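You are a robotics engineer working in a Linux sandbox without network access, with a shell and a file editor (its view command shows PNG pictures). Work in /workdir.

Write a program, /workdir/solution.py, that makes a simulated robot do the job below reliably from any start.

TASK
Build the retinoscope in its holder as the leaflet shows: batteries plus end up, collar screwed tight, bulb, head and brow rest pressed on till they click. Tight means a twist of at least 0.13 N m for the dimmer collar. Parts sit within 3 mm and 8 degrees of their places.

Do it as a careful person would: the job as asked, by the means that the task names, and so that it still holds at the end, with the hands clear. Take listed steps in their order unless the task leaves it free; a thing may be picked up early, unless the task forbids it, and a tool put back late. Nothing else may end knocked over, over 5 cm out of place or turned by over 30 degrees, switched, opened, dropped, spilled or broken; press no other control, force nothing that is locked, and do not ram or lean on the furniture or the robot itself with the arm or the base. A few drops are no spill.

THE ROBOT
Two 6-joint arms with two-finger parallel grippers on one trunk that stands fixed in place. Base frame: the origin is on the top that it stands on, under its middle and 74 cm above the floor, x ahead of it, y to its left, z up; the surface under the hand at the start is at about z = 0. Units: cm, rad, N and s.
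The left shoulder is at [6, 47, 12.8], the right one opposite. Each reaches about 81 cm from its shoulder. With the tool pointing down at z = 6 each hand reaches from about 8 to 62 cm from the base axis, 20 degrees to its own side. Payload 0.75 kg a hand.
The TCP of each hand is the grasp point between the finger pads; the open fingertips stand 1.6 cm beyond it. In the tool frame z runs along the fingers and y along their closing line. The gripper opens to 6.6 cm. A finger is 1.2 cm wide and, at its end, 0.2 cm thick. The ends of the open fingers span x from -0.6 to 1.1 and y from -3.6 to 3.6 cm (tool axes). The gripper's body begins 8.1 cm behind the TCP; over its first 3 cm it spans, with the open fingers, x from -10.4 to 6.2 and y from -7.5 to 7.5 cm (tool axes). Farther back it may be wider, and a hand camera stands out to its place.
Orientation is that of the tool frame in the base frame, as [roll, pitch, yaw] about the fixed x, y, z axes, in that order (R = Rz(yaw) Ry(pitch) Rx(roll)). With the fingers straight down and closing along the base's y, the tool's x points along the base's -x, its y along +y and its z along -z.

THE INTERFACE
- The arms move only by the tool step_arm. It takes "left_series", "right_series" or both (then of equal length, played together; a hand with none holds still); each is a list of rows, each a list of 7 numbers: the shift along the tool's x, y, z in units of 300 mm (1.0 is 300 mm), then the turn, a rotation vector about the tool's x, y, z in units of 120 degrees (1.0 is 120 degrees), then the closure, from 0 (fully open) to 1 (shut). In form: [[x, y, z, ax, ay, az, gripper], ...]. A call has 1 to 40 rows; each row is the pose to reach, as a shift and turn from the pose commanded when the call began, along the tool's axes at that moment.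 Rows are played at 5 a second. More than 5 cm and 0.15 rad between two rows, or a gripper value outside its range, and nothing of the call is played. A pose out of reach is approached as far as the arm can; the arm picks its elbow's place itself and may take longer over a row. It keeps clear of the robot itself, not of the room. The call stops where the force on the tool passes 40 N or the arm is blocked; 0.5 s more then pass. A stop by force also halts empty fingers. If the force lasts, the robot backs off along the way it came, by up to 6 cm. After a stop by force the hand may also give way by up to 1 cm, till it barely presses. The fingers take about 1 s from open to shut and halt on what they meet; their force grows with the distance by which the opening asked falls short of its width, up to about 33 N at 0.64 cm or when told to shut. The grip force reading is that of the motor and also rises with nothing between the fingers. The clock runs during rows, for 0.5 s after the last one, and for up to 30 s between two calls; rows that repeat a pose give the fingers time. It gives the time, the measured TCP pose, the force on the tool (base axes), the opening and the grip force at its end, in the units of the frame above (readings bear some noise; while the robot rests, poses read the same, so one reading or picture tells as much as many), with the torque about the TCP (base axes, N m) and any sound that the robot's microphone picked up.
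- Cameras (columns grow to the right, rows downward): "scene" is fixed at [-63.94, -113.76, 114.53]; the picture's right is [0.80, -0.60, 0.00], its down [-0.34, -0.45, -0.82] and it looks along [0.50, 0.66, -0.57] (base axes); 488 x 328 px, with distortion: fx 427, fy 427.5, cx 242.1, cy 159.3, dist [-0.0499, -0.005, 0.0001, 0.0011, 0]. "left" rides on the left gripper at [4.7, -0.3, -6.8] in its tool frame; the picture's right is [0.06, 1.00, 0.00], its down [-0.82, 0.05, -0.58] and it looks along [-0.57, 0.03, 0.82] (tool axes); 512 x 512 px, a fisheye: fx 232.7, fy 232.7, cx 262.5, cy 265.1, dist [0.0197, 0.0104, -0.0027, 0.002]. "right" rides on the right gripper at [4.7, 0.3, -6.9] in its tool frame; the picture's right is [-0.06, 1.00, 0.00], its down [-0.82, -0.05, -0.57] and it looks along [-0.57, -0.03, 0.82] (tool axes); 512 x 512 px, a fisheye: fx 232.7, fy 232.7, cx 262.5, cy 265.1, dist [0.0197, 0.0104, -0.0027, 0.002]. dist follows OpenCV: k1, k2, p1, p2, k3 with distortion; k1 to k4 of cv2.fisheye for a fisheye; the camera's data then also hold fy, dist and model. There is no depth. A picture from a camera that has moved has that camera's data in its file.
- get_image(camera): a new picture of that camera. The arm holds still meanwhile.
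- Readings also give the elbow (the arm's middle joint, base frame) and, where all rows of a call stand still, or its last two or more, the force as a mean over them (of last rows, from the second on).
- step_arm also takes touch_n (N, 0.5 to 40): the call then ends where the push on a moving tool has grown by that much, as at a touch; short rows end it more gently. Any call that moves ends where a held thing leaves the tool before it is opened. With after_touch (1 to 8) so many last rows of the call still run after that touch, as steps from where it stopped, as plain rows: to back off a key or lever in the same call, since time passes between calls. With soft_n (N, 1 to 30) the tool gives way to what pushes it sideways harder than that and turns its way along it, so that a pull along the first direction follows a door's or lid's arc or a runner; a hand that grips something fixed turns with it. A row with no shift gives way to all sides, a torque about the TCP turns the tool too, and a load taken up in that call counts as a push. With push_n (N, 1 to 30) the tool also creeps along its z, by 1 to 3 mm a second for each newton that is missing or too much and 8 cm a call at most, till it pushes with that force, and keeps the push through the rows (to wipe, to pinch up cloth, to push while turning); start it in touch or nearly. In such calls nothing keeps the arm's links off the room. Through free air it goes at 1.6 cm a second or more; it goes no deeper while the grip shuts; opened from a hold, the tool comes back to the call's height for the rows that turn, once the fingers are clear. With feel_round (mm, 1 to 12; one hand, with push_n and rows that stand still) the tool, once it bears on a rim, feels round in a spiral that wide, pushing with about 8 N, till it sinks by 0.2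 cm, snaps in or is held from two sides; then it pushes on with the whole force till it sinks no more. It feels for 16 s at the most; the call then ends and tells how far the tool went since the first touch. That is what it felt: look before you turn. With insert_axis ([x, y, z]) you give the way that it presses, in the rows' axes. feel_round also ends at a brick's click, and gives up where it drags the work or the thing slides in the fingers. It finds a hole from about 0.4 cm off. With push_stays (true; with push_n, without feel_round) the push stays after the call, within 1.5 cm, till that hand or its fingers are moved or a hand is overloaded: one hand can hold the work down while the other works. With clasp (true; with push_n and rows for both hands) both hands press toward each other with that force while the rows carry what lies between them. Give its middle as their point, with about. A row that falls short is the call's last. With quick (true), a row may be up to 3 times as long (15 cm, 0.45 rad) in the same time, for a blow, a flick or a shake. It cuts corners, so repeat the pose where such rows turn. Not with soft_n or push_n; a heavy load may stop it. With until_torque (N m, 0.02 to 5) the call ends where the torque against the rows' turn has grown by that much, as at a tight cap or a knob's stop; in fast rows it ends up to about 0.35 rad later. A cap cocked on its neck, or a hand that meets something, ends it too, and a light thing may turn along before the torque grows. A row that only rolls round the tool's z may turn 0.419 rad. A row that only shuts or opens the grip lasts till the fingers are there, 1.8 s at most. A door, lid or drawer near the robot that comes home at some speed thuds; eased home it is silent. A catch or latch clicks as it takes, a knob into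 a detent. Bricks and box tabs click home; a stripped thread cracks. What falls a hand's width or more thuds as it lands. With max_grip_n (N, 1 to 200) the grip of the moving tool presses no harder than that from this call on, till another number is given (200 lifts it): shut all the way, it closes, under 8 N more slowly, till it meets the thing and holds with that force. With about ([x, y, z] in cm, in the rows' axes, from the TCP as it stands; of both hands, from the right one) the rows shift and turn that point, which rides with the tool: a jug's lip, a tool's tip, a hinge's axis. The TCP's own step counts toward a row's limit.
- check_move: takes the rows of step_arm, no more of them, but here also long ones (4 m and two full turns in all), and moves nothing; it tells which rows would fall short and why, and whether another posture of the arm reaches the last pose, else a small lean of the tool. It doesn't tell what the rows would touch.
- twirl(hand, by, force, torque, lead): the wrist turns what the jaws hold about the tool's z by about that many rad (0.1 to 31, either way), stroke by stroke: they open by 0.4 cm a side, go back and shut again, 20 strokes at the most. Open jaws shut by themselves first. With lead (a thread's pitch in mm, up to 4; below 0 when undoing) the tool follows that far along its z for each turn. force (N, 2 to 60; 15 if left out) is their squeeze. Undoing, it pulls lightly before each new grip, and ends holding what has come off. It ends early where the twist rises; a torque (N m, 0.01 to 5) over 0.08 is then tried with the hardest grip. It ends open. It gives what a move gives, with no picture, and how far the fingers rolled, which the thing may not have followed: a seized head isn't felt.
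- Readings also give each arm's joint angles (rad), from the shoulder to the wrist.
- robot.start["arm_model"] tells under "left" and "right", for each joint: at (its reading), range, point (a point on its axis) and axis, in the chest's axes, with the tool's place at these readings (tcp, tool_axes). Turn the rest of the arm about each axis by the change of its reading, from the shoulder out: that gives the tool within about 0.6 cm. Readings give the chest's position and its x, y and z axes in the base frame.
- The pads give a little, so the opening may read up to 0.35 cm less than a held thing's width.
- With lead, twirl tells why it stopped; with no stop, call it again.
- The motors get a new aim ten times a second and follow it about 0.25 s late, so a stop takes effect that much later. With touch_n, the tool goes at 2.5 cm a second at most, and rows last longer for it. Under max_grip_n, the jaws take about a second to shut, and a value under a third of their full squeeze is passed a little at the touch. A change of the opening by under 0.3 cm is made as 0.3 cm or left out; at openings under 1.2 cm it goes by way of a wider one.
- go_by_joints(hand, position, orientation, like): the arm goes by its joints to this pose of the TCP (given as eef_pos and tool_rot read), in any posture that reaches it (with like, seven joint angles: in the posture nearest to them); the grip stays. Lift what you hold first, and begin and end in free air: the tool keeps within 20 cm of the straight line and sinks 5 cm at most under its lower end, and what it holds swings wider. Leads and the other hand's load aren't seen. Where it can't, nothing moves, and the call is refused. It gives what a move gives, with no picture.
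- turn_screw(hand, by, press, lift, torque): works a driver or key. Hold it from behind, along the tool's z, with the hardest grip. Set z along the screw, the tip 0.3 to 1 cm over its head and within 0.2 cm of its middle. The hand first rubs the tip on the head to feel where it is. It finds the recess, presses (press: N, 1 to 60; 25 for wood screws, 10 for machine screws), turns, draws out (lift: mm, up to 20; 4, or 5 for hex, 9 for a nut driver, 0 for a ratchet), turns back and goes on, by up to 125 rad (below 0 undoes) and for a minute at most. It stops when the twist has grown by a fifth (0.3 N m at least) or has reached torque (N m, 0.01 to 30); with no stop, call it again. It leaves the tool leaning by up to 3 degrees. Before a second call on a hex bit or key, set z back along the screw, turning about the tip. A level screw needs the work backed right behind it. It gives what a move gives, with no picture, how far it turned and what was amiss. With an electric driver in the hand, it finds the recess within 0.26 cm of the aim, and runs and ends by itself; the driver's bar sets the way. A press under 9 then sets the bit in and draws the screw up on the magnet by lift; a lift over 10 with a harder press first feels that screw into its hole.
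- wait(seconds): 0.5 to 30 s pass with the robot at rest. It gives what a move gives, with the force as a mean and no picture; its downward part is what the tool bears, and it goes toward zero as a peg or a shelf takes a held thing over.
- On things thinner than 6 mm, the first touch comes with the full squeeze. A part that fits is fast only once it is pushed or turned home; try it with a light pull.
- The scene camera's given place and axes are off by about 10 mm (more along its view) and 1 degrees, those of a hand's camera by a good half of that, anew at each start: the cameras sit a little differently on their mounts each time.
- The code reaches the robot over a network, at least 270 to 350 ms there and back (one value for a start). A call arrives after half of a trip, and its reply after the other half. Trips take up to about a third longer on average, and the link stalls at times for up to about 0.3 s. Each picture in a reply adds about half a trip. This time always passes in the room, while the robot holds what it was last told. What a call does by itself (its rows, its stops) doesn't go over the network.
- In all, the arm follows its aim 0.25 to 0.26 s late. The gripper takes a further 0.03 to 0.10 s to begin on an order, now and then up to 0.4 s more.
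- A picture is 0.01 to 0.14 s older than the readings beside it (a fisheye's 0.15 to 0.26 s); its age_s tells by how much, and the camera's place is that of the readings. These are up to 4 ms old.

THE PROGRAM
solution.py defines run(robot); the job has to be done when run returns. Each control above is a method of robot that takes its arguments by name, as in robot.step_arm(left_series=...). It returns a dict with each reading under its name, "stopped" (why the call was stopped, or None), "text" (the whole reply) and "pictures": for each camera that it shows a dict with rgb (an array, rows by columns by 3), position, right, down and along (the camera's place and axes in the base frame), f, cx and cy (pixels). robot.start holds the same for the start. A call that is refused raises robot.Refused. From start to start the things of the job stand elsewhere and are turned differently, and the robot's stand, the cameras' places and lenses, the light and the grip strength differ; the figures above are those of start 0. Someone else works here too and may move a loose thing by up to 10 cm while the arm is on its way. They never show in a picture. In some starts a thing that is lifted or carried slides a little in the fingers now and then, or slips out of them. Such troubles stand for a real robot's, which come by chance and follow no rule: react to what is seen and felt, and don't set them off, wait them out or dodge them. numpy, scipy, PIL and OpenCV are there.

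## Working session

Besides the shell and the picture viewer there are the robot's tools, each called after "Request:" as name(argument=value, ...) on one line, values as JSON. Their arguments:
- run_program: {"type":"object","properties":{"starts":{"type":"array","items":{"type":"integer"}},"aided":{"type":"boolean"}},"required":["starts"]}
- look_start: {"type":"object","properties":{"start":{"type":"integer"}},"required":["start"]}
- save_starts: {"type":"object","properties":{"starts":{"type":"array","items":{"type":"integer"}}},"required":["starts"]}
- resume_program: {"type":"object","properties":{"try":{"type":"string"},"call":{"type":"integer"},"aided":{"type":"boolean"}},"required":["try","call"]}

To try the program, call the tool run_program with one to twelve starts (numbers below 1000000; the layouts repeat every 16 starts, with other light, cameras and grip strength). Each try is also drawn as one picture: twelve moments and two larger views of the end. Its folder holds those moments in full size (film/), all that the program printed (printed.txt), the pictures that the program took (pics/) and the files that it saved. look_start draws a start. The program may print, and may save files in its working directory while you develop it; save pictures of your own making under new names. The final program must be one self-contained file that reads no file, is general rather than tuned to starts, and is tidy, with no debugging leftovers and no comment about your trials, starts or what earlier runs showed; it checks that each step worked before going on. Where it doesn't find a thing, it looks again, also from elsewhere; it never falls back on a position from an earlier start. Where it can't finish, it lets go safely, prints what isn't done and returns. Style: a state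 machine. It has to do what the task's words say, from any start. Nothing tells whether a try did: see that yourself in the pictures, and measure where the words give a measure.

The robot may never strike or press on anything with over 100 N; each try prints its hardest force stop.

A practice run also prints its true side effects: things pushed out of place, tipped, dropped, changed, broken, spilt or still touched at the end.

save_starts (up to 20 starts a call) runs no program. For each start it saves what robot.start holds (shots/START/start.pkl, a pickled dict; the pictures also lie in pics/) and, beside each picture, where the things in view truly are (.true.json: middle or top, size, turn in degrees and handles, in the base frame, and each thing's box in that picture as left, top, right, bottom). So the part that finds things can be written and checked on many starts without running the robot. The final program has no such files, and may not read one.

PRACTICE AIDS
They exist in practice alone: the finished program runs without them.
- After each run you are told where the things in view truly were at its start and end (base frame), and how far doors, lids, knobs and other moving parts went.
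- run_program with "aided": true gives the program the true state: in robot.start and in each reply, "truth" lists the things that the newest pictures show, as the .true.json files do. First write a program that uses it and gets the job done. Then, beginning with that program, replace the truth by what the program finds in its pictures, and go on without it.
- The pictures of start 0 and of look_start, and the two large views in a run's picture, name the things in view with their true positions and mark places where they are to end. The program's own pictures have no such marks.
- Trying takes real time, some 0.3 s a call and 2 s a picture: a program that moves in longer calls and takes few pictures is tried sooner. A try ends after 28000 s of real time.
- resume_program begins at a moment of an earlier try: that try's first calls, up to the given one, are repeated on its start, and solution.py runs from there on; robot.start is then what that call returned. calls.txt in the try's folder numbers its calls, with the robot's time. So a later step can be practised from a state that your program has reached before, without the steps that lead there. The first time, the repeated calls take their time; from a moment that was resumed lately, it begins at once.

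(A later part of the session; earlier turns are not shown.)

```bash
cd /workdir; cat src/a_head.py src/b_shapes.py
```

```text
import numpy as np
import cv2
from scipy.spatial import ConvexHull
from scipy.spatial.transform import Rotation

EX, EY, EZ = np.eye(3)


# ---------------------------------------------------------------- geometry

def unit(v):
    v = np.asarray(v, float)
    return v / (np.linalg.norm(v, axis=-1, keepdims=True) + 1e-12)


def cross(a, b):
    return a[..., [1, 2, 0]] * b[..., [2, 0, 1]] - a[..., [2, 0, 1]] * b[..., [1, 2, 0]]


def turn(vector):
    return cv2.Rodrigues(np.array(vector, float))[0]


def turn_vector(R):
    return Rotation.from_matrix(R).as_rotvec()


def about(axis, degrees):
    return turn(unit(axis) * np.radians(degrees))


def angle(a, b):
    return np.degrees(np.arccos(np.clip(unit(a) @ unit(b), -1, 1)))


def heading_of(v):
    return np.degrees(np.arctan2(v[1], v[0]))


def wrap(degrees, period=360):
    return (degrees + period / 2) % period - period / 2


def swing(a, b):
    """The shortest rotation that takes direction a to direction b."""
    return about(cross(a, b) + 1e-9 * EX, angle(a, b))


def pose(p=(0, 0, 0), R=np.eye(3)):
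    T = np.eye(4)
    T[:3, :3], T[:3, 3] = R, p
    return T


def inv(T):
    return pose(-T[:3, :3].T @ T[:3, 3], T[:3, :3].T)


def carry(T, points):
    return np.asarray(points) @ T[:3, :3].T + T[:3, 3]


def shifted(T, d):
    return pose(T[:3, 3] + d, T[:3, :3])


def turned(T, R, point):
    """T turned by R about a point."""
    return pose(point + R @ (T[:3, 3] - point), R @ T[:3, :3])


def gap(A, B):
    """Distance (cm) and angle (degrees) between two poses."""
    return (np.linalg.norm(A[:3, 3] - B[:3, 3]),
            np.degrees(np.linalg.norm(turn_vector(A[:3, :3].T @ B[:3, :3]))))


def blend(A, B, s):
    w = turn_vector(A[:3, :3].T @ B[:3, :3])
    return pose(A[:3, 3] + s * (B[:3, 3] - A[:3, 3]), A[:3, :3] @ turn(s * w))


def tool_axes(heading, lean=0.0):
    """Fingers down, the camera looking toward heading, the fingers leaning that way."""
    return about(EZ, heading) @ about(EY, 180 - lean)


# ---------------------------------------------------------------- shapes

def circle(r, n=28):
    a = (np.arange(n) + 0.5) * 2 * np.pi / n
    return r * (1 + (np.pi / n) ** 2 / 3) * np.c_[np.cos(a), np.sin(a)]


def hexagon(flats):
    a = np.radians(30 + 60 * np.arange(6))
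    return flats / np.sqrt(3) * np.c_[np.cos(a), np.sin(a)]


def oblong(w, d, r=0.0, r_left=None):
    """A rectangle with rounded corners; those at -x may have a radius of their own."""
    points = []
    for k, (sx, sy) in enumerate(((1, 1), (-1, 1), (-1, -1), (1, -1))):
        c = r if sx > 0 or r_left is None else r_left
        a = np.radians(90 * k + np.linspace(0, 90, 5 if c else 1))
        points.append(np.c_[sx * (w / 2 - c) + c * np.cos(a), sy * (d / 2 - c) + c * np.sin(a)])
    return np.vstack(points)


def layer(outline, z):
    return np.c_[outline, np.full(len(outline), float(z))]


def prism(outline, z0, z1):
    return np.vstack([layer(outline, z0), layer(outline, z1)])


def disc(r, z0, z1):
    return prism(circle(r, 28 if r > 0.7 else 16), z0, z1)


class Solid:
    """A convex piece of a thing, with the paint of its faces and points along its edges."""

    def __init__(self, points, paint, top=None, spacing=0.3, exact=True):
        self.exact = exact
        hull = ConvexHull(points)
        self.corners = np.asarray(points, float)[hull.vertices]
        planes, face = np.unique(hull.equations.round(5), axis=0, return_inverse=True)
        self.normals, self.offsets = planes[:, :3], -planes[:, 3]
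        self.paints = np.array([PAINT[top if top and n[2] > 0.95 else paint] for n in self.normals])
        self.middle = self.corners.mean(0)
        self.radius = np.linalg.norm(self.corners - self.middle, axis=1).max()
        edges = []
        for i, (corners, others) in enumerate(zip(hull.simplices, hull.neighbors)):
            for k, j in enumerate(others):
                if i < j and self.normals[face[i]] @ self.normals[face[j]] < 0.9999:
                    a, b = hull.points[np.delete(corners, k)]
                    length = np.linalg.norm(b - a)
                    n = max(1, round(length / spacing))
                    edges += [np.r_[a + (b - a) * (m + 0.5) / n, unit(b - a), length / n, face[i], face[j]]
                              for m in range(n) if length > 0.04]
        edges = np.array(edges)
        self.points, self.tangents, self.lengths = edges[:, :3], edges[:, 3:6], edges[:, 6]
        self.sides = edges[:, 7:].astype(int)
        self.painted = self.paints[self.sides[:, 0]] != self.paints[self.sides[:, 1]]

    def outline(self, eye):
        """Which edge points can show as edges from eye."""
        front = (self.normals @ eye > self.offsets)[self.sides]
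        return (front[:, 0] != front[:, 1]) | (front[:, 0] & self.painted)

    def cast(self, eye, rays):
        """The rays that hit, how far along, and the paint there."""
        to = self.middle - eye
        near = np.flatnonzero((rays @ to) ** 2 > to @ to - self.radius ** 2)
        rate = rays[near] @ self.normals.T
        t = (self.offsets - self.normals @ eye) / np.where(abs(rate) < 1e-9, 1e-9, rate)
        entry = np.where(rate <= -1e-9, t, -np.inf)
        face, t_in = entry.argmax(1), entry.max(1)
        hit = (t_in < np.where(rate > -1e-9, t, np.inf).min(1)) & (t_in > 0)
        return near[hit], t_in[hit], self.paints[face[hit]]

    def distance(self, points):
        """About how far the points lie outside."""
        return (points @ self.normals.T - self.offsets).max(-1)


class Body:
    """A rigid thing: its solids and where it is believed to be."""

    def __init__(self, kind, T=None, solids=None):
        self.kind, self.T = kind, T
        self.solids = SHAPES[kind] if solids is None else solids
        self.corners = np.vstack([s.corners for s in self.solids])
        self.middle = (self.corners.min(0) + self.corners.max(0)) / 2
        self.radius = np.linalg.norm(self.corners - self.middle, axis=1).max()

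    @property
    def centre(self):
        return carry(self.T, self.middle)

    @property
    def axis(self):
        return self.T[:3, 2]

    def distance(self, points):
        local = carry(inv(self.T), points)
        return np.min([s.distance(local) for s in self.solids], axis=0)


# The span of each paint in log brightness, log red/green and log blue/green, against the table's colour.
COLOURS = {
    'room': [(-3.0, 1.0), (-2.0, 2.0), (-2.0, 2.0)],
    'table': [(-0.9, 0.3), (-0.025, 0.015), (-0.02, 0.015)],
    'wood': [(-0.7, 0.45), (0.10, 0.2), (-0.33, -0.16)],
    'rim': [(-1.5, -0.4), (0.05, 0.2), (-0.38, -0.1)],
    'teal': [(-1.1, -0.2), (-0.4, -0.14), (0.10, 0.22)],
    'slate': [(-1.8, -0.7), (-0.5, -0.25), (0.13, 0.25)],
    'hole': [(-3.0, -1.1), (-0.35, 0.1), (-0.1, 0.3)],
    'chrome': [(-2.2, 0.7), (-0.02, 0.17), (-0.26, 0.08)],
    'green': [(-2.0, -0.1), (-0.9, -0.25), (-0.65, -0.15)],
    'yellow': [(-1.2, 0.3), (0.18, 0.42), (-1.4, -0.55)],
    'white': [(-0.5, 0.7), (0.02, 0.09), (-0.04, 0.04)],
    'blue': [(-2.0, 0.0), (-0.7, -0.15), (0.35, 0.85)],
    'red': [(-1.4, 0.0), (0.42, 1.2), (-0.25, 0.05)],
    'black': [(-2.7, -0.75), (-0.02, 0.09), (-0.08, 0.08)],
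    'brass': [(-1.2, 0.35), (0.16, 0.42), (-1.1, -0.45)],
    'glass': [(-0.3, 0.4), (0.05, 0.15), (-0.25, -0.05)],
    'grey': [(-0.9, 0.25), (0.0, 0.04), (0.035, 0.09)],
    'steel': [(-0.9, 0.4), (0.01, 0.06), (-0.02, 0.05)],
    'hand': [(-3.0, -0.8), (-0.1, 0.15), (-0.15, 0.15)],
}
PAINT = {name: i for i, name in enumerate(COLOURS)}
SPANS = np.array(list(COLOURS.values()), np.float32)


def on_face(points, y, z):
    """Points made along z, set on the face that looks along y."""
    return np.c_[points[:, 0], y + np.sign(y) * points[:, 2], z + points[:, 1]]


def at(points, x, y):
    return points + [x, y, 0]


def softened(w, d, r, r_left, z0, z1, bevel):
    inner = oblong(w - 2 * bevel, d - 2 * bevel, r - bevel, r_left - bevel)
    return np.vstack([prism(inner, z0, z1), prism(oblong(w, d, r, r_left), z0 + bevel, z1 - bevel)])


def seat_ring(r, x, y):
    return [Solid(at(disc(r + 0.29, 0.8, 1.15), x, y), 'steel'), Solid(at(disc(r, 1.15, 1.155), x, y), 'wood')]


SHAPES = {
    'holder': [Solid(prism(oblong(11.97, 10.97, 1.2), 0.05, 1.05), 'slate', 'teal', 0.5),
               Solid(disc(2.72, 1.05, 3.4), 'slate', 'teal'),
               Solid(prism(hexagon(3.27), 3.4, 3.405), 'hole')],
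    'board': [Solid(prism(oblong(19, 19, 1.0), 0, 0.8), 'rim', 'wood', 0.6),
              *seat_ring(1.95, -6, 6), *seat_ring(1.4, 0, 0), *seat_ring(1.4, 6, 0),
              Solid(at(disc(0.8, 0.8, 1.6), -6, 0), 'steel'), Solid(at(disc(0.73, 0.8, 1.7), -6, -6), 'steel'),
              Solid(at(disc(0.55, 0.8, 2.8), 6, 6), 'steel'),
              Solid(at(prism(oblong(1.6, 1.0), 0.8, 1.4), 5.5, -6), 'steel')],
    'handle': [Solid(prism(hexagon(3.18), 0, 2.1), 'chrome'), Solid(disc(1.6, 2.1, 9.8), 'chrome'),
               Solid(disc(1.55, 9.8, 10.8), 'chrome'), Solid(disc(1.38, 10.8, 10.805), 'hole')],
    'battery': [Solid(disc(1.3, 0.06, 3.4), 'green'), Solid(disc(1.29, 3.4, 4.8), 'yellow', 'white'),
                Solid(disc(1.25, 0, 0.06), 'white'), Solid(disc(0.3, 4.8, 5.0), 'white')],
    'collar': [Solid(disc(1.9, 0, 0.9), 'black'), Solid(disc(1.9, 0.9, 1.2), 'red'),
               Solid(np.vstack([disc(1.6, 1.2, 1.3), layer(circle(0.85), 1.45)]), 'chrome'),
               Solid(disc(0.85, 1.45, 3.0), 'chrome')],
    'bulb': [Solid(disc(0.33, 0, 1.0), 'brass'), Solid(disc(0.58, 1.0, 2.4), 'brass'),
             Solid(np.vstack([disc(0.37, 2.4, 2.9), layer(circle(0.17, 16), 3.2)]), 'glass')],
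    'sleeve': [Solid(disc(1.4, 0, 3.0), 'blue'), Solid(disc(1.0, 3.0, 3.005), 'hole'), Solid(disc(1.0, -0.005, 0), 'hole')],
    'head': [Solid(disc(0.9, 0, 1.5), 'chrome'), Solid(disc(1.2, 1.5, 2.5), 'black'),
             Solid(prism(oblong(3.0, 2.4, 0.6), 2.5, 6.1), 'black'),
             Solid(prism(oblong(2.8, 2.2, 0.6), 6.1, 6.8), 'black'),
             Solid(on_face(disc(0.5, 0, 0.05), 1.2, 4.9), 'chrome'),
             Solid(on_face(disc(1.0, 0, 0.1), -1.2, 4.9), 'chrome')],
    'brow rest': [Solid(prism(oblong(1.1, 0.5), 0, 0.6), 'steel'),
                  Solid(softened(4.4, 1.4, 0.6, 0.3, 0.6, 1.8, 0.12), 'grey')],
}


def block(x, y, z):
    return np.array([[a, b, c] for a in x for b in y for c in z], float)


# In the tool frame; a finger's y counts from its pad.
FINGER_TIP = np.vstack([block((-0.17, 0.84), (0, 0.06), (1.6,)), block((-1.52, 1.82), (0.29, 1.94), (-3,))])
FINGER_ROOT = np.vstack([FINGER_TIP[4:], block((-2.3, 2.4), (0.35, 2.8), (-4.8,)), block((-2.3, 2.4), (0.35, 3.0), (-8.1,))])
FINGERS = {side: [Solid(FINGER_TIP * [1, side, 1], 'hand', spacing=0.15), Solid(FINGER_ROOT * [1, side, 1], 'hand', exact=False)]
           for side in (1, -1)}
PALM = [Solid(block((-2.4, 2.4), (-7.5, 7.5), (-11.5, -8.1)), 'hand'),
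        Solid(block((-3.2, 3.2), (-3.6, 3.6), (-23.0, -11.5)), 'hand'),
        Solid(np.vstack([block((-10.4, -6.5), (-2.3, 2.3), (-13.0, -10.3)), block((-8.2,), (-2.3, 2.3), (-8.6,)),
                         block((-3.0,), (-2.3, 2.3), (-14.5, -12.0))]), 'hand')]
LENS_BLOCK = Solid(block((2.4, 6.2), (-1.2, 1.2), (-9.5, -6.8)), 'hand')
SHAPES['mast'] = [Solid(disc(4.5, 0, 5.0), 'hand'),
                  Solid(np.vstack([layer(circle(3.5, 12), 5.0), layer(circle(3.5, 12), 11.0)]), 'hand'),
                  Solid(np.vstack([layer(circle(1.8, 12), 10.0), at(layer(circle(1.8, 12), 60.0), -18, 0)]), 'hand')]
```

```bash
cd /workdir; cat src/c_sight.py
```

```text
# ---------------------------------------------------------------- sight

GAMMA = 2.2


def tones(rgb):
    logs = np.log(np.maximum(rgb, 0) + 12)
    return np.stack([np.log((rgb.mean(-1) + 12) / 162), logs[..., 0] - logs[..., 1], logs[..., 2] - logs[..., 1]], -1)


def match(tone, spans, slack):
    """From 0 to 1, how well tones lie within a paint's spans."""
    beyond = np.maximum(np.maximum(spans[..., 0] - tone, tone - spans[..., 1]), 0) / np.float32(slack)
    return np.exp(-0.5 * (beyond * beyond).sum(-1))


class View:
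    """A picture of a hand's fisheye and the pose T of that camera."""

    def __init__(self, picture):
        self.f = np.array([picture['f'], picture['fy']], float)
        self.c = np.array([picture['cx'], picture['cy']], float)
        self.k = np.array(picture['dist'], float)
        axes = Rotation.from_matrix(np.array([picture['right'], picture['down'], picture['along']]).T)
        self.read = pose(picture['position'], axes.as_matrix())
        self.T = self.read.copy()
        self.rgb = cv2.GaussianBlur(picture['rgb'].astype(np.float32) ** GAMMA, (0, 0), 0.7) ** (1 / GAMMA)
        self.angles = np.linspace(0, 1.7, 1000)
        self.radii = self.bend(self.angles)
        self.blockers = []
        self.balance()

    def balance(self):
        """Scale the colours so that the table is a middle grey."""
        spots = np.mgrid[0:40:0.7, -38:38:0.7, 0:1].reshape(3, -1).T
        pixels = self.project(spots)
        colours = self.sample(self.rgb, pixels[self.inside(pixels)][None])[0]
        tone = tones(colours)
        plain = (tone[:, 0] > -0.9) & (abs(tone[:, 1] + 0.05) < 0.1) & (abs(tone[:, 2]) < 0.085)
        if plain.sum() > 30:
            self.rgb *= 150 / np.median(colours[plain], axis=0)

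    def bend(self, a):
        b = a * a
        return a * (1 + b * (self.k[0] + b * (self.k[1] + b * (self.k[2] + b * self.k[3]))))

    def lens(self, X):
        r = np.hypot(X[..., 0], X[..., 1]) + 1e-9
        return self.c + self.f * X[..., :2] * (self.bend(np.minimum(np.arctan2(r, X[..., 2]), 1.7)) / r)[..., None]

    def project(self, points):
        return self.lens((points - self.T[:3, 3]) @ self.T[:3, :3])

    def rays(self, pixels):
        m = (pixels - self.c) / self.f
        r = np.linalg.norm(m, axis=-1) + 1e-9
        a = np.interp(r, self.radii, self.angles)
        return np.concatenate([m * (np.sin(a) / r)[..., None], np.cos(a)[..., None]], -1) @ self.T[:3, :3].T

    @property
    def centre(self):
        return self.T[:3, 3]

    def faces(self, body):
        to = body.centre - self.centre
        return to @ self.T[:3, 2] > 0.4 * np.linalg.norm(to) - body.radius

    def inside(self, pixels, margin=6):
        size = np.array(self.rgb.shape[1::-1])
        return ((pixels > margin) & (pixels < size - 1 - margin)).all(-1) & \
            (np.linalg.norm(pixels - size / 2, axis=-1) < 0.5 * size[0] - margin)

    def sample(self, image, pixels):
        grid = pixels.astype(np.float32).reshape(-1, pixels.shape[-2], 2)
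        return cv2.remap(image, grid, None, cv2.INTER_LINEAR, borderMode=cv2.BORDER_REPLICATE).reshape(
            pixels.shape[:-1] + image.shape[2:])

    def cast(self, rays, bodies):
        """Depth, paint and the index of the body that each ray meets first."""
        eye = self.T[:3, 3]
        depth = eye[2] / np.maximum(-rays[:, 2], 1e-6)
        spot = eye + rays * depth[:, None]
        paint = np.where((spot[:, 0] > -4) & (spot[:, 0] < 42) & (abs(spot[:, 1]) < 38), PAINT['table'], PAINT['room'])
        owner = np.full(len(rays), -1)
        for i, body in enumerate(bodies):
            to = body.centre - eye
            near = np.flatnonzero((rays @ to) ** 2 > to @ to - body.radius ** 2)
            if len(near):
                local_eye, local = carry(inv(body.T), eye), rays[near] @ body.T[:3, :3]
                for solid in body.solids:
                    hit, t, colour = solid.cast(local_eye, local)
                    front = t < depth[near[hit]] + 0.5 * (owner[near[hit]] < 0) * t
                    hit = near[hit[front]]
                    depth[hit], paint[hit], owner[hit] = t[front], colour[front], i
        return depth, paint, owner


class Edges:
    """The edges of one body that a view should show, and where it does show them."""

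    def __init__(self, view, body, scene):
        self.view, self.body = view, body
        eye = view.T[:3, 3]
        local_eye = carry(inv(body.T), eye)
        picks = [(s, s.outline(local_eye) & s.exact) for s in body.solids]
        points, tangents, lengths = (np.concatenate([getattr(s, name)[keep] for s, keep in picks])
                                     for name in ('points', 'tangents', 'lengths'))
        pixels = view.project(carry(body.T, points))
        along = (view.project(carry(body.T, points + 0.01 * tangents)) - pixels) * 100
        normals = unit(along)[:, ::-1] * [1, -1]
        keep = view.inside(pixels)
        points, pixels, normals = points[keep], pixels[keep], normals[keep]
        weights = np.minimum(np.linalg.norm(along, axis=1) * lengths / 5, 1.5)[keep]
        rays = view.rays(pixels + np.array([0, -1.0, 1.0, -3.5, 3.5])[:, None, None] * normals)
        depth, paint, owner = (a.reshape(5, -1) for a in view.cast(rays.reshape(-1, 3), scene))
        keep = (depth[0] > np.linalg.norm(carry(body.T, points) - eye, axis=1) - 0.08) | (owner[0] < 0)
        keep &= (paint[1] != paint[2]) & (owner[1:3] == scene.index(body)).any(0)
        if body.kind != 'finger':
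            keep &= (paint != PAINT['hand']).all(0)
        self.points, self.pixels, self.normals = points[keep], pixels[keep], normals[keep]
        self.paints, self.weights = paint[1:3, keep], weights[keep]
        self.own = owner[1:3, keep] == scene.index(body)
        self.found = self.trust = None

    def profiles(self, reach):
        """Offsets along the normals, and how well each looks like the edge that is wanted."""
        offsets = np.arange(-reach - 3, reach + 3.1, 0.5)
        line = self.pixels[:, None] + offsets[None, :, None] * self.normals[:, None]
        side = self.normals[:, None, ::-1] * [1.2, -1.2]
        colours = sum(self.view.sample(self.view.rgb, line + k * side) for k in (-1, 0, 1)) / 3
        light = (colours / 150) ** GAMMA
        slope = np.linalg.norm(light[:, 7:-5] - light[:, 5:-7], axis=-1)
        contrast = np.linalg.norm(colours[:, 7:-5] - colours[:, 5:-7], axis=-1)
        tone, look = tones(colours), 1.0
        for paints, own, part in zip(self.paints, self.own, (tone[:, 1:-11], tone[:, 11:-1])):
            floor = np.where(own, 0.05, 0.3)[:, None]
            look = look * (floor + (1 - floor) * match(part, SPANS[paints][:, None], (0.3, 0.08, 0.09)))
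        return offsets[6:-6], slope, look * contrast / (contrast + 12)

    def search(self, reach, slide=False):
        """Pick the best edge on each normal; with slide, first shift them all together."""
        if not len(self.points):
            self.found, self.trust = self.pixels, self.weights
            return
        offsets, slope, strength = self.profiles(reach)
        expected, spread = np.zeros(len(slope)), reach / 2
        if slide:
            shifts = np.mgrid[-reach:reach + 1, -reach:reach + 1].reshape(2, -1).T
            shifts = shifts[np.linalg.norm(shifts, axis=1) <= reach]
            index = np.round((shifts @ self.normals.T + reach) * 2).astype(int)
            total = strength[np.arange(len(slope)), index] @ self.weights
            total *= 1 - 0.15 * (np.linalg.norm(shifts, axis=1) / reach) ** 2
            expected, spread = self.normals @ shifts[total.argmax()], max(2.0, reach / 4)
        peaks = (slope[:, 1:-1] >= slope[:, :-2]) & (slope[:, 1:-1] > slope[:, 2:])
        merit = peaks * strength[:, 1:-1] * np.exp(-0.5 * ((offsets[1:-1] - expected[:, None]) / spread) ** 2)
        rows, best = np.arange(len(slope)), merit.argmax(1) + 1
        a, b, c = slope[rows, best - 1], slope[rows, best], slope[rows, best + 1]
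        offset = offsets[best] + 0.25 * np.clip((c - a) / np.maximum(2 * b - a - c, 1e-6), -1, 1)
        self.found = self.pixels + offset[:, None] * self.normals
        self.trust = strength[rows, best] * (merit.max(1) > 0)

    def misses(self):
        return ((self.view.project(carry(self.body.T, self.points)) - self.found) * self.normals).sum(1)

    def linearise(self):
        """The points, their misses in pixels, and how these grow with a shift of the points."""
        world = carry(self.body.T, self.points)
        pixels = self.view.project(world + 1e-3 * np.eye(4, 3)[:, None])
        misses = ((pixels - self.found) * self.normals).sum(-1)
        return world, misses[3], (misses[:3] - misses[3]).T * 1e3

    def agreement(self):
        """The amount of edge that was found in place, and the amount that was looked for."""
        return (self.weights * self.trust * np.exp(-0.5 * (self.misses() / 0.9) ** 2)).sum(), self.weights.sum()


class Belief:
    """Unknowns that a fit may change, how uncertain they are, and how they move bodies and views."""

    def __init__(self, doubt):
        self.doubt, self.firmness = doubt, np.linalg.inv(doubt)
        self.moved, self.links = np.zeros(len(doubt)), {}

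    def link(self, things, point, basis):
        """The unknowns shift these things and turn them about point, as basis tells."""
        self.links.update({thing: (np.array(point, float), basis) for thing in things})
        return self

    def step(self, d):
        for thing, (point, basis) in self.links.items():
            motion = basis @ d
            thing.T = shifted(turned(thing.T, turn(motion[3:]), point), motion[:3])
            point += motion[:3]
        self.moved += d


def loose(things, shift, tilt, point=None):
    """The belief that these things may be off as one, by about so many cm and degrees."""
    spread = np.r_[np.broadcast_to(shift, 3), np.radians(np.broadcast_to(tilt, 3))]
    return Belief(np.diag(spread ** 2)).link(things, things[0].centre if point is None else point, np.eye(6))


def fit(views, bodies, scene, beliefs, reaches=(8, 4, 2)):
    """Change the beliefs till the bodies' edges lie on those in the views."""
    ends = np.cumsum([len(b.moved) for b in beliefs])
    slots = [slice(end - len(b.moved), end) for end, b in zip(ends, beliefs)]
    pairs = []
    for view in views:
        for body in bodies + view.blockers:
            links = [(s, sign, *b.links[thing]) for s, b in zip(slots, beliefs) for thing, sign in ((body, 1), (view, -1))
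                     if thing in b.links and not (body in b.links and view in b.links and b.links[body][1] is b.links[view][1])]
            if links and view.faces(body):
                pairs.append((view, body, links))
    for reach in reaches:
        groups = [(Edges(view, body, scene + view.blockers), links) for view, body, links in pairs]
        groups = [(g, links) for g, links in groups if len(g.points) > 2]
        for g, _ in groups:
            g.search(reach, slide=reach > 4)
        for tolerance in (reach, reach / 2, max(reach / 4, 0.7), max(reach / 5, 0.5)):
            H, pull = np.zeros((ends[-1], ends[-1])), np.zeros(ends[-1])
            for s, b in zip(slots, beliefs):
                H[s, s], pull[s] = b.firmness, b.firmness @ b.moved
            for g, links in groups:
                world, miss, slope = g.linearise()
                w = g.weights * g.trust / (1 + (miss / tolerance) ** 2) / (1 + tolerance ** 2 / 4)
                terms = [(s, sign * np.c_[slope, cross(world - point, slope)] @ basis) for s, sign, point, basis in links]
                for s, J in terms:
                    pull[s] += J.T @ (w * miss)
                    for s2, J2 in terms:
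                        H[s, s2] += J.T @ (w[:, None] * J2)
            doubt = np.linalg.inv(H)
            for s, b in zip(slots, beliefs):
                b.step(-doubt[s] @ pull)
                b.doubt = doubt[s, s]
    return [g for g, _ in groups]


def support(groups):
    """The amount of edge that a fit found in place, and its share of what was looked for."""
    found, wanted = np.sum([g.agreement() for g in groups] + [(0, 1e-6)], axis=0)
    return found, found / wanted


def fingers_at(T, width):
    return [Body('finger', T @ pose([0, side * width / 2, 0]), solids) for side, solids in FINGERS.items()]


def find_mount(pictures, widths, nominal):
    """Where a hand's camera truly sits in its tool frame, from the outlines of the fingertips."""
    aloft, views, tries = pose([500, 0, 100]), [View(p) for p in pictures], []
    for x, y, z in np.vstack([np.zeros(3), block((-0.7, 0.7), (-0.3, 0.3), (-0.8, 0.8))]):
        for view, width in zip(views, widths):
            view.T, view.blockers = aloft @ shifted(nominal, [x, y, z]), fingers_at(aloft, width)
        groups = fit(views, [], [], [loose(views, 0.7, 0.45)], (24, 12, 6, 4, 3, 2))
        tries.append((support(groups)[0], inv(aloft) @ views[0].T))
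    return max(tries, key=lambda t: t[0])[1]
```

```bash
cd /workdir; cat src/d_hand.py; cat exp/lab.py
```

```text
# ---------------------------------------------------------------- arms

UPPER, FORE, HAND, OPEN = np.array([6.0, 0, 30]), 30.0, 19.97, 6.6
GIVE = np.array([13, 6.3, 5.3, 27, 11, 0]) * 1e-3       # rad that a joint trails for each N m
DRAG = np.array([[0.07, 0.9, 0.85, 0.06, 0.17, 0],      # N m of friction, turning forward and back
                 [0.07, 1.8, 1.1, 0.06, 0.17, 0]])
FLAWS = np.r_[[0.03] * 6, 0.3, 0.25, 0.15, [0.005] * 3, [0.1] * 3, [0.004] * 3, 0.002, 0.005, 0.015, 0.015]


def nudged(T, motion):
    return pose(T[:3, 3] + motion[:3], turn(motion[3:]) @ T[:3, :3])


class Hand:
    """One arm: its kinematics, the learnt errors of its readings, and what it holds."""

    def __init__(self, robot, name):
        self.robot, self.name = robot, name
        model = robot.start['arm_model'][name]
        joints = [0, 1, 3, 4, 5, 6]
        self.shoulder = np.array(model['point'][1]) + robot.start['chest position']
        self.signs = np.ones(6) if name == 'right' else np.array([-1, 1, 1, -1, 1, -1.0])
        self.limits = np.array(model['range'])[joints]
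        self.flaws, self.doubt = np.zeros(len(FLAWS)), np.diag(FLAWS ** 2)
        self.closure, self.load, self.hold = 0.0, None, None
        self.note(robot.start)
        self.nominal = inv(self.reading) @ View(robot.start['pictures'][name]).read
        self.mount = self.nominal

    def note(self, reply):
        """Take in the readings of a reply."""
        def value(key):
            return np.array(reply[f'{self.name}_{key}'], float)
        self.reading = pose(value('eef_pos'), Rotation.from_euler('xyz', value('tool_rot')).as_matrix())
        self.q = value('joint angles')[[0, 1, 3, 4, 5, 6]] * self.signs
        self.width, self.torque = float(value('gripper_width')), value('ft_torque')
        self.force = value('mean force' if f'{self.name}_mean force' in reply else 'contact_force')
        self.update()

    def update(self):
        self.T = self.true(self.reading, self.q)
        if self.load:
            self.load.T = self.T @ self.hold

    def chain(self, q):
        """The joints' axes, a point on each, and the tool's pose."""
        A = turn(EZ * q[0])
        B, C = A @ turn(EY * q[1]), A @ turn(EY * (q[1] + q[2]))
        D = C @ turn(EZ * q[3])
        E = D @ turn(EY * q[4])
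        elbow = self.shoulder + B @ UPPER
        wrist = elbow + FORE * C[:, 2]
        return (np.array([EZ, A[:, 1], A[:, 1], C[:, 2], D[:, 1], E[:, 2]]),
                np.array([self.shoulder, self.shoulder, elbow, wrist, wrist, wrist]),
                pose(wrist + HAND * E[:, 2], E @ turn(EZ * q[5])))

    def jacobian(self, q):
        axes, points, T = self.chain(q)
        return np.c_[cross(axes, T[:3, 3] - points), axes].T

    def solve(self, T, near):
        """The joint angles for a pose as read, nearest to those given; and the reach that is left."""
        w = T[:3, 3] - HAND * T[:3, 2] - self.shoulder
        upper, crook, span = np.hypot(UPPER[0], UPPER[2]), np.arctan2(UPPER[0], UPPER[2]), np.linalg.norm(w)
        bend = np.arccos(np.clip((span ** 2 - upper ** 2 - FORE ** 2) / (2 * upper * FORE), -1, 1))
        rise = np.arctan2(np.hypot(w[0], w[1]), w[2]) - np.arctan2(FORE * np.sin(bend), upper + FORE * np.cos(bend))
        waist = np.arctan2(w[1], w[0])
        M = (turn(EZ * waist) @ turn(EY * (rise + bend))).T @ T[:3, :3]
        both = [np.array([waist, rise - crook, bend + crook, np.arctan2(s * M[1, 2], s * M[0, 2]),
                          s * np.arccos(np.clip(M[2, 2], -1, 1)), np.arctan2(s * M[2, 1], -s * M[2, 0])]) for s in (1, -1)]
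        return min(both, key=lambda q: abs(q - near)[3]), upper + FORE - span

    def flaw_basis(self, q):
        """How each kind of error in the arm shifts and turns the tool."""
        axes, points, T = self.chain(q)
        p, R, none = T[:3, 3], T[:3, :3], np.zeros((3, 3))
        J = np.c_[cross(axes, p - points), axes].T
        centres = np.array([(points[1] + points[2]) / 2, (points[2] + points[3]) / 2, points[3] + R @ [-1, 0, 6]])
        sag = [0.08 * cross(-EZ, axes[j]) @ (centres[min(j, 3) - 1:] - points[j]).sum(0) for j in (1, 2, 3, 4)]
        return np.block([[J[:3], R, none, np.eye(3), cross(np.eye(3), p - self.shoulder).T, J[:3, 1:5] * sag],
                         [J[3:], none, R, none, np.eye(3), J[3:, 1:5] * sag]])

    def true(self, reading, q):
        return nudged(reading, self.flaw_basis(q) @ self.flaws)

    def joints(self, T, near=None):
        """The joint angles that truly bring the tool to T, and the reach that is left."""
        q, spare = self.solve(T, self.q if near is None else near)
        for _ in range(3):
            q, spare = self.solve(nudged(T, -self.flaw_basis(q) @ self.flaws), q)
        return q, spare

    def lag(self):
        """How far each joint's aim is ahead of it, from the motors' torques."""
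        axes, points, _ = self.chain(self.q)
        torques = np.r_[cross(axes[:3], points[3] - points[:3]) @ self.force / 100, axes[3:] @ self.torque]
        return -GIVE * torques

    def rows(self, path, ahead=True):
        """Rows that lead the joints along a path, each aim ahead of its joint by what friction takes."""
        start, _ = self.solve(self.reading, self.q)
        lag, trail, rows = self.lag(), start.copy(), []
        aim = nudged(self.reading, self.jacobian(start) @ lag)
        for q in path:
            if ahead:
                lag = np.where(q > trail + 0.0015, np.maximum(lag, GIVE * DRAG[0]), lag)
                lag = np.where(q < trail - 0.0015, np.minimum(lag, -GIVE * DRAG[1]), lag)
                trail = np.clip(trail, q - 0.0015, q + 0.0015)
            D = inv(aim) @ nudged(self.chain(q)[2], self.jacobian(q) @ lag)
            rows.append(np.r_[D[:3, 3] / 30, turn_vector(D[:3, :3]) / np.radians(120), self.closure].tolist())
        return rows

    def call(self, rows, **options):
        reply = self.robot.step_arm(**{self.name + '_series': rows}, **options)
        self.note(reply)
        return reply

    def follow(self, path, rest=2, **options):
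        """Go along a path of joint angles, and rest for some rows."""
        path = list(path) + [path[-1]] * rest
        while True:
            reply, path = self.call(self.rows(path[:40]), **options), path[40:]
            if reply['stopped'] or not path:
                return reply

    def line(self, T, step=2.0, start=None):
        """The joint angles along a straight move."""
        A, q = (self.T, self.q) if start is None else start
        length, twist = gap(A, T)
        count, path = int(max(length / step, twist / (2.5 * step))) + 1, []
        for k in range(count):
            q, _ = self.joints(blend(A, T, (k + 1) / count), q)
            path.append(q)
        return path

    def sweep(self, q0, q1, step=2.8):
        """The joint angles along a move by the joints, easing in and out."""
        poses = [self.chain(q0 + (q1 - q0) * s)[2] for s in np.linspace(0, 1, 9)]
        rate = max(max(d / step, a / (2.2 * step)) for d, a in map(gap, poses, poses[1:])) * 8
        count = int(max(rate, abs(q1 - q0).max() / 0.15)) + 1
        shares = np.cumsum([0.5] + [1] * (count - 1) + [0.5]) / count
        return [q0 + (q1 - q0) * s for s in shares]

    def move(self, T, step=2.0, **options):
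        return self.follow(self.line(T, step), **options)

    def settle(self, T, within=0.08, tries=5):
        """Creep up on a pose till the readings say that it is reached."""
        for _ in range(tries):
            length, twist = gap(self.T, T)
            if length < within and twist < 6 * within:
                break
            self.move(T, step=max(length / 2.5, 0.15))

    def grip(self, width, force=200, rest=1):
        self.closure = float(np.clip(1 - width / OPEN, 0, 1))
        return self.call([[0] * 6 + [self.closure]] * (1 + rest), max_grip_n=force)

    def picture(self):
        return self.robot.get_image(camera=self.name)['pictures'][self.name]

    def view(self, picture):
        view = View(picture)
        self.reading = view.read @ inv(self.nominal)
        self.update()
        view.T, view.blockers = self.T @ self.mount, fingers_at(self.T, self.width)
        view.hand, view.tool, view.basis = self, self.T, self.flaw_basis(self.q)
        return view

import pickle, time
np.set_printoptions(linewidth=200, suppress=True, precision=2)
NAMES={'handle':'pe handle','battery':'battery','sleeve':'sleeve','collar':'collar','bulb':'bulb','head':'head','brow rest':'brow'}
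def said(r):
    t=r['text'].split('truth')[0]
    return ' | '.join(l for l in t.split('\n') if l and not l.startswith(('left_','right_','chest','clock','left joints','right joints')))
class Lab:
    def __init__(s, robot, run=None):
        s.robot=robot; s.pics=[]; s.truth={}; s.parts={}
        if run:
            print([k for k in robot.start if k in('arm_model','pictures','truth')])
            class F: start=pickle.load(open(f'/workdir/shots/{run.split("start")[1]}/start.pkl','rb'))
            s.L,s.R=Hand(F,'left'),Hand(F,'right')
            for h in (s.L,s.R): h.robot=robot; h.note(robot.start)
            s.mast=Body('mast',pose()); s.restore(run); s.tell(robot.start); return
        s.L,s.R=Hand(robot,'left'),Hand(robot,'right')
        s.mast=Body('mast',pose()); s.tell(robot.start)
    def tell(s,r):
        T=r.get('truth') or []
        for n in {o['name'] for o in T}: s.truth[n]=[o for o in T if o['name']==n]
    def tr(s,k): return [v for n,v in s.truth.items() if NAMES.get(k,k) in n][0]
    def show(s,k): return ' '.join('%s|%d,%d'%(o['centre'],o['yaw'],o['tilt']) for o in s.tr(k))
    def snap(s,h,tag=''):
        r=s.robot.get_image(camera=h.name); s.tell(r); p=r['pictures'][h.name]; v=h.view(p)
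        v.rec=dict(p,tag=tag,hand=h.name,tool=h.reading.copy(),q=h.q.copy(),width=h.width,truth=r.get('truth'),force=h.force,mount=h.mount,T=v.T.copy()); s.pics.append(v.rec)
        return v
    def save(s):
        pickle.dump(s.pics,open('pics.pkl','wb'))
        for h in (s.L,s.R): h.robot=None
        pickle.dump({h.name:(h.flaws,h.doubt,h.mount,h.closure) for h in (s.L,s.R)}|{'B':[(b.kind,b.T) for b in s.scene[1:]]},open('state.pkl','wb'))
        for h in (s.L,s.R): h.robot=s.robot
    def restore(s,run):
        D=pickle.load(open(f'/workdir/runs/{run}/state.pkl','rb'))
        for h in (s.L,s.R): h.flaws,h.doubt,h.mount,h.closure=D[h.name]; h.update()
        B=[Body(k,T) for k,T in D['B']]; s.board,s.holder=B[:2]; s.scene=[s.mast]+B
        for b in B[2:]: s.parts.setdefault(b.kind,[]).append(b)
    def adopt(s,h,b,k=0):
        s.snap(h); o=s.tr(b.kind)[k]; R=about(EZ,o['yaw'])@about(EX,o['tilt']); b.T=pose(o['centre']-R@b.middle,R); h.load,h.hold=b,inv(h.T)@b.T; h.closure=1.0
    def go(s,h,T,near=None):
        q,spare=h.joints(T,near)
        if spare<0.2 or (q<h.limits[:,0]).any() or (q>h.limits[:,1]).any(): print('UNREACHABLE',h.name,T[:3,3],q,spare); raise SystemError
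        r=h.follow(h.sweep(h.q,q))
        if r['stopped'] or gap(h.T,T)[0]>1.2: print('GO',h.name,gap(h.T,T),said(r))
    def aim(s,h,target,heading,lean,dist):
        Rm=tool_axes(heading,lean); eye=np.array(target)-dist*Rm@unit([-0.45,0,0.89])
        s.go(h,pose(eye-Rm@h.mount[:3,3],Rm))
    def survey(s):
        V=[]
        for h,plan in ((s.L,(([22,4,0],-50,10,28),([18,2,0],-110,15,29),([18,-3,0],-80,25,33))),(s.R,(([17,-12,0],45,0,28),([17,0,0],85,15,31),([14,-14,0],120,0,28),([14,-16,0],75,-10,27)))):
            pics=[];w=[]
            for i,a in enumerate(plan):
                s.aim(h,*a)
                if i==1: h.grip(3.0)
                v=s.snap(h,'survey'); V.append(v); pics.append(v.rec); w.append(h.width); v.width=h.width
                if i==1: h.grip(OPEN)
            h.mount=find_mount(pics,w,h.nominal)
            if h is s.L: s.go(h,pose([26,28,26],tool_axes(-50,0)))
        for n in ('board','holder'):
            o=s.tr(n)[0]; setattr(s,n,Body(n,pose(o['centre'][:2]+[0],about(EZ,o['yaw']))))
        s.scene=[s.mast,s.board,s.holder]
        for k in NAMES:
            for o in s.tr(k):
                b=Body(k); R=about(EZ,o['yaw'])@about(EX,o['tilt']); b.T=pose(o['centre']-R@b.middle,R); s.parts.setdefault(k,[]).append(b); s.scene.append(b)
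        for v in V: v.T=v.tool@v.hand.mount
        B=[Belief(h.doubt) for h in (s.L,s.R)]
        for v in V: B[v.hand is s.R].link([v]+v.blockers,v.tool[:3,3],v.basis)
        X=[loose([v]+v.blockers,0.04,0.1) for v in V]
        G=fit(V,[s.board,s.holder],s.scene,B+X+[loose([b],(0.04,0.04,1e-3),(1e-2,1e-2,0.5)) for b in (s.board,s.holder)],(28,20,12,8,4,3,2))
        for h,b in zip((s.L,s.R),B): h.flaws+=b.moved; h.doubt=b.doubt; h.update()
        for v in V: v.rec['T']=v.T.copy(); v.rec['scene']=[(b.kind,b.T.copy()) for b in s.scene]
        print('survey',np.array([support([g for g in G if g.view is v])[1] for v in V]))
    def look(s,hands,free,tag='',marks=None,reaches=(8,4,2)):
        V=[s.snap(h,tag) for h in hands]; B=[]
        for h,v in zip(hands,V):
            B.append(Belief(h.doubt+np.diag(np.r_[[0]*9,[0.0015]*3,[0.04]*3,[0]*7]**2)).link([v]+v.blockers+([h.load] if h.load else []),h.T[:3,3],v.basis))
        for v in V:
            o=s.R if v.hand is s.L else s.L
            v.blockers=v.blockers+[Body('palm',o.T,PALM+[LENS_BLOCK])]+[Body('x',f.T,f.solids) for f in fingers_at(o.T,o.width)]
        X=[loose(*f) for f in free]; bodies=[s.board,s.holder]+[b for f in free for b in f[0] if b not in (s.board,s.holder)]
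        G=fit(V,bodies,s.scene,B+X,reaches)
        for h,b in zip(hands,B):
            before=h.T; held=h.load.T if h.load else None
            h.flaws+=b.moved; h.doubt=b.doubt; h.update()
            if h.load: h.hold=inv(h.T)@held; h.update()
            print('  look',tag,h.name,'arm moved',np.array(gap(before,h.T)))
        for f,x in zip(free,X):
            b=f[0][0]; print('   ',b.kind,'moved',x.moved[:3],np.degrees(x.moved[3:]),'sup',np.array(support([g for g in G if g.body is b])),'at',b.centre,'tilt %.1f'%angle(b.axis,EZ),'truth',s.show(b.kind))
        for v in V: v.rec['T']=v.T.copy(); v.rec['scene']=[(b.kind,b.T.copy()) for b in s.scene]
    def pick(s,h,b,T,opening,force=200):
        h.grip(opening); s.go(h,T@pose([0,0,-7])); s.look([h],[([b],0.3,2)],'pre '+b.kind)
        return
    def state(s,h,r,tag=''):
        print(' ',tag,h.name,'t',r['clock'],'p',h.T[:3,3],'F',h.force,'M',h.torque,'w',h.width,'g',r[h.name+'_grip_force'],said(r))
    def take(s,h,b,grasp,opening,force=200,rise=5):
        """grasp: tool pose in the part's frame"""
        h.grip(opening); s.go(h,shifted(b.T@grasp,[0,0,7])); s.look([h],[([b],0.3,2)],'pre '+b.kind)
        T=b.T@grasp; h.move(T@pose([0,0,-2.5])); h.move(T,step=1); h.settle(T,0.1,3); print('  grasp miss',h.T[:3,3]-T[:3,3],gap(h.T,T)[1])
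        r=h.grip(0,force,3); s.state(h,r,'shut')
        h.load,h.hold=b,inv(h.T)@b.T
        r=h.move(shifted(h.T,[0,0,1.5]),step=0.6); r=h.move(shifted(h.T,[0,0,rise-1.5])); s.state(h,r,'lifted')
    def carry_to(s,h,goal): s.go(h,goal@inv(h.hold))
    def drop(s,h,opening,back=4):
        h.load=None; r=h.grip(opening,200,2); s.state(h,r,'opened'); h.move(h.T@pose([0,0,-back]),step=1.5)
    def feel(s,h,**kw):
        down=h.reading[:3,:3].T@(h.reading[:3,:3]@h.T[:3,:3].T@-EZ)
        r=h.call([[0]*6+[h.closure]]*kw.pop('n',3),insert_axis=down.tolist(),**kw); s.state(h,r,'feel'); return r
    def rep(s,h,goal,tag=''):
        b=h.load; print('  ',tag,'off',b.T[:3,3]-goal[:3,3],'rot',np.degrees(turn_vector(b.T[:3,:3]@goal[:3,:3].T)),'F',h.force,'M',h.torque,'w',h.width)
    def spin(s,b,T):
        return pose(T[:3,3],swing(b.axis,EZ)@b.T[:3,:3])
    def lower(s,h,goal,heights,limit=11,step=0.2):
        for z in heights:
            r=h.move(shifted(goal,[0,0,z])@inv(h.hold),step=step); s.rep(h,goal,'%.2f %s'%(z,said(r)))
            if h.force[2]>limit: break
    def top(s,z): return pose(s.parts['handle'][0].T[:3,3]+[0,0,z])
```

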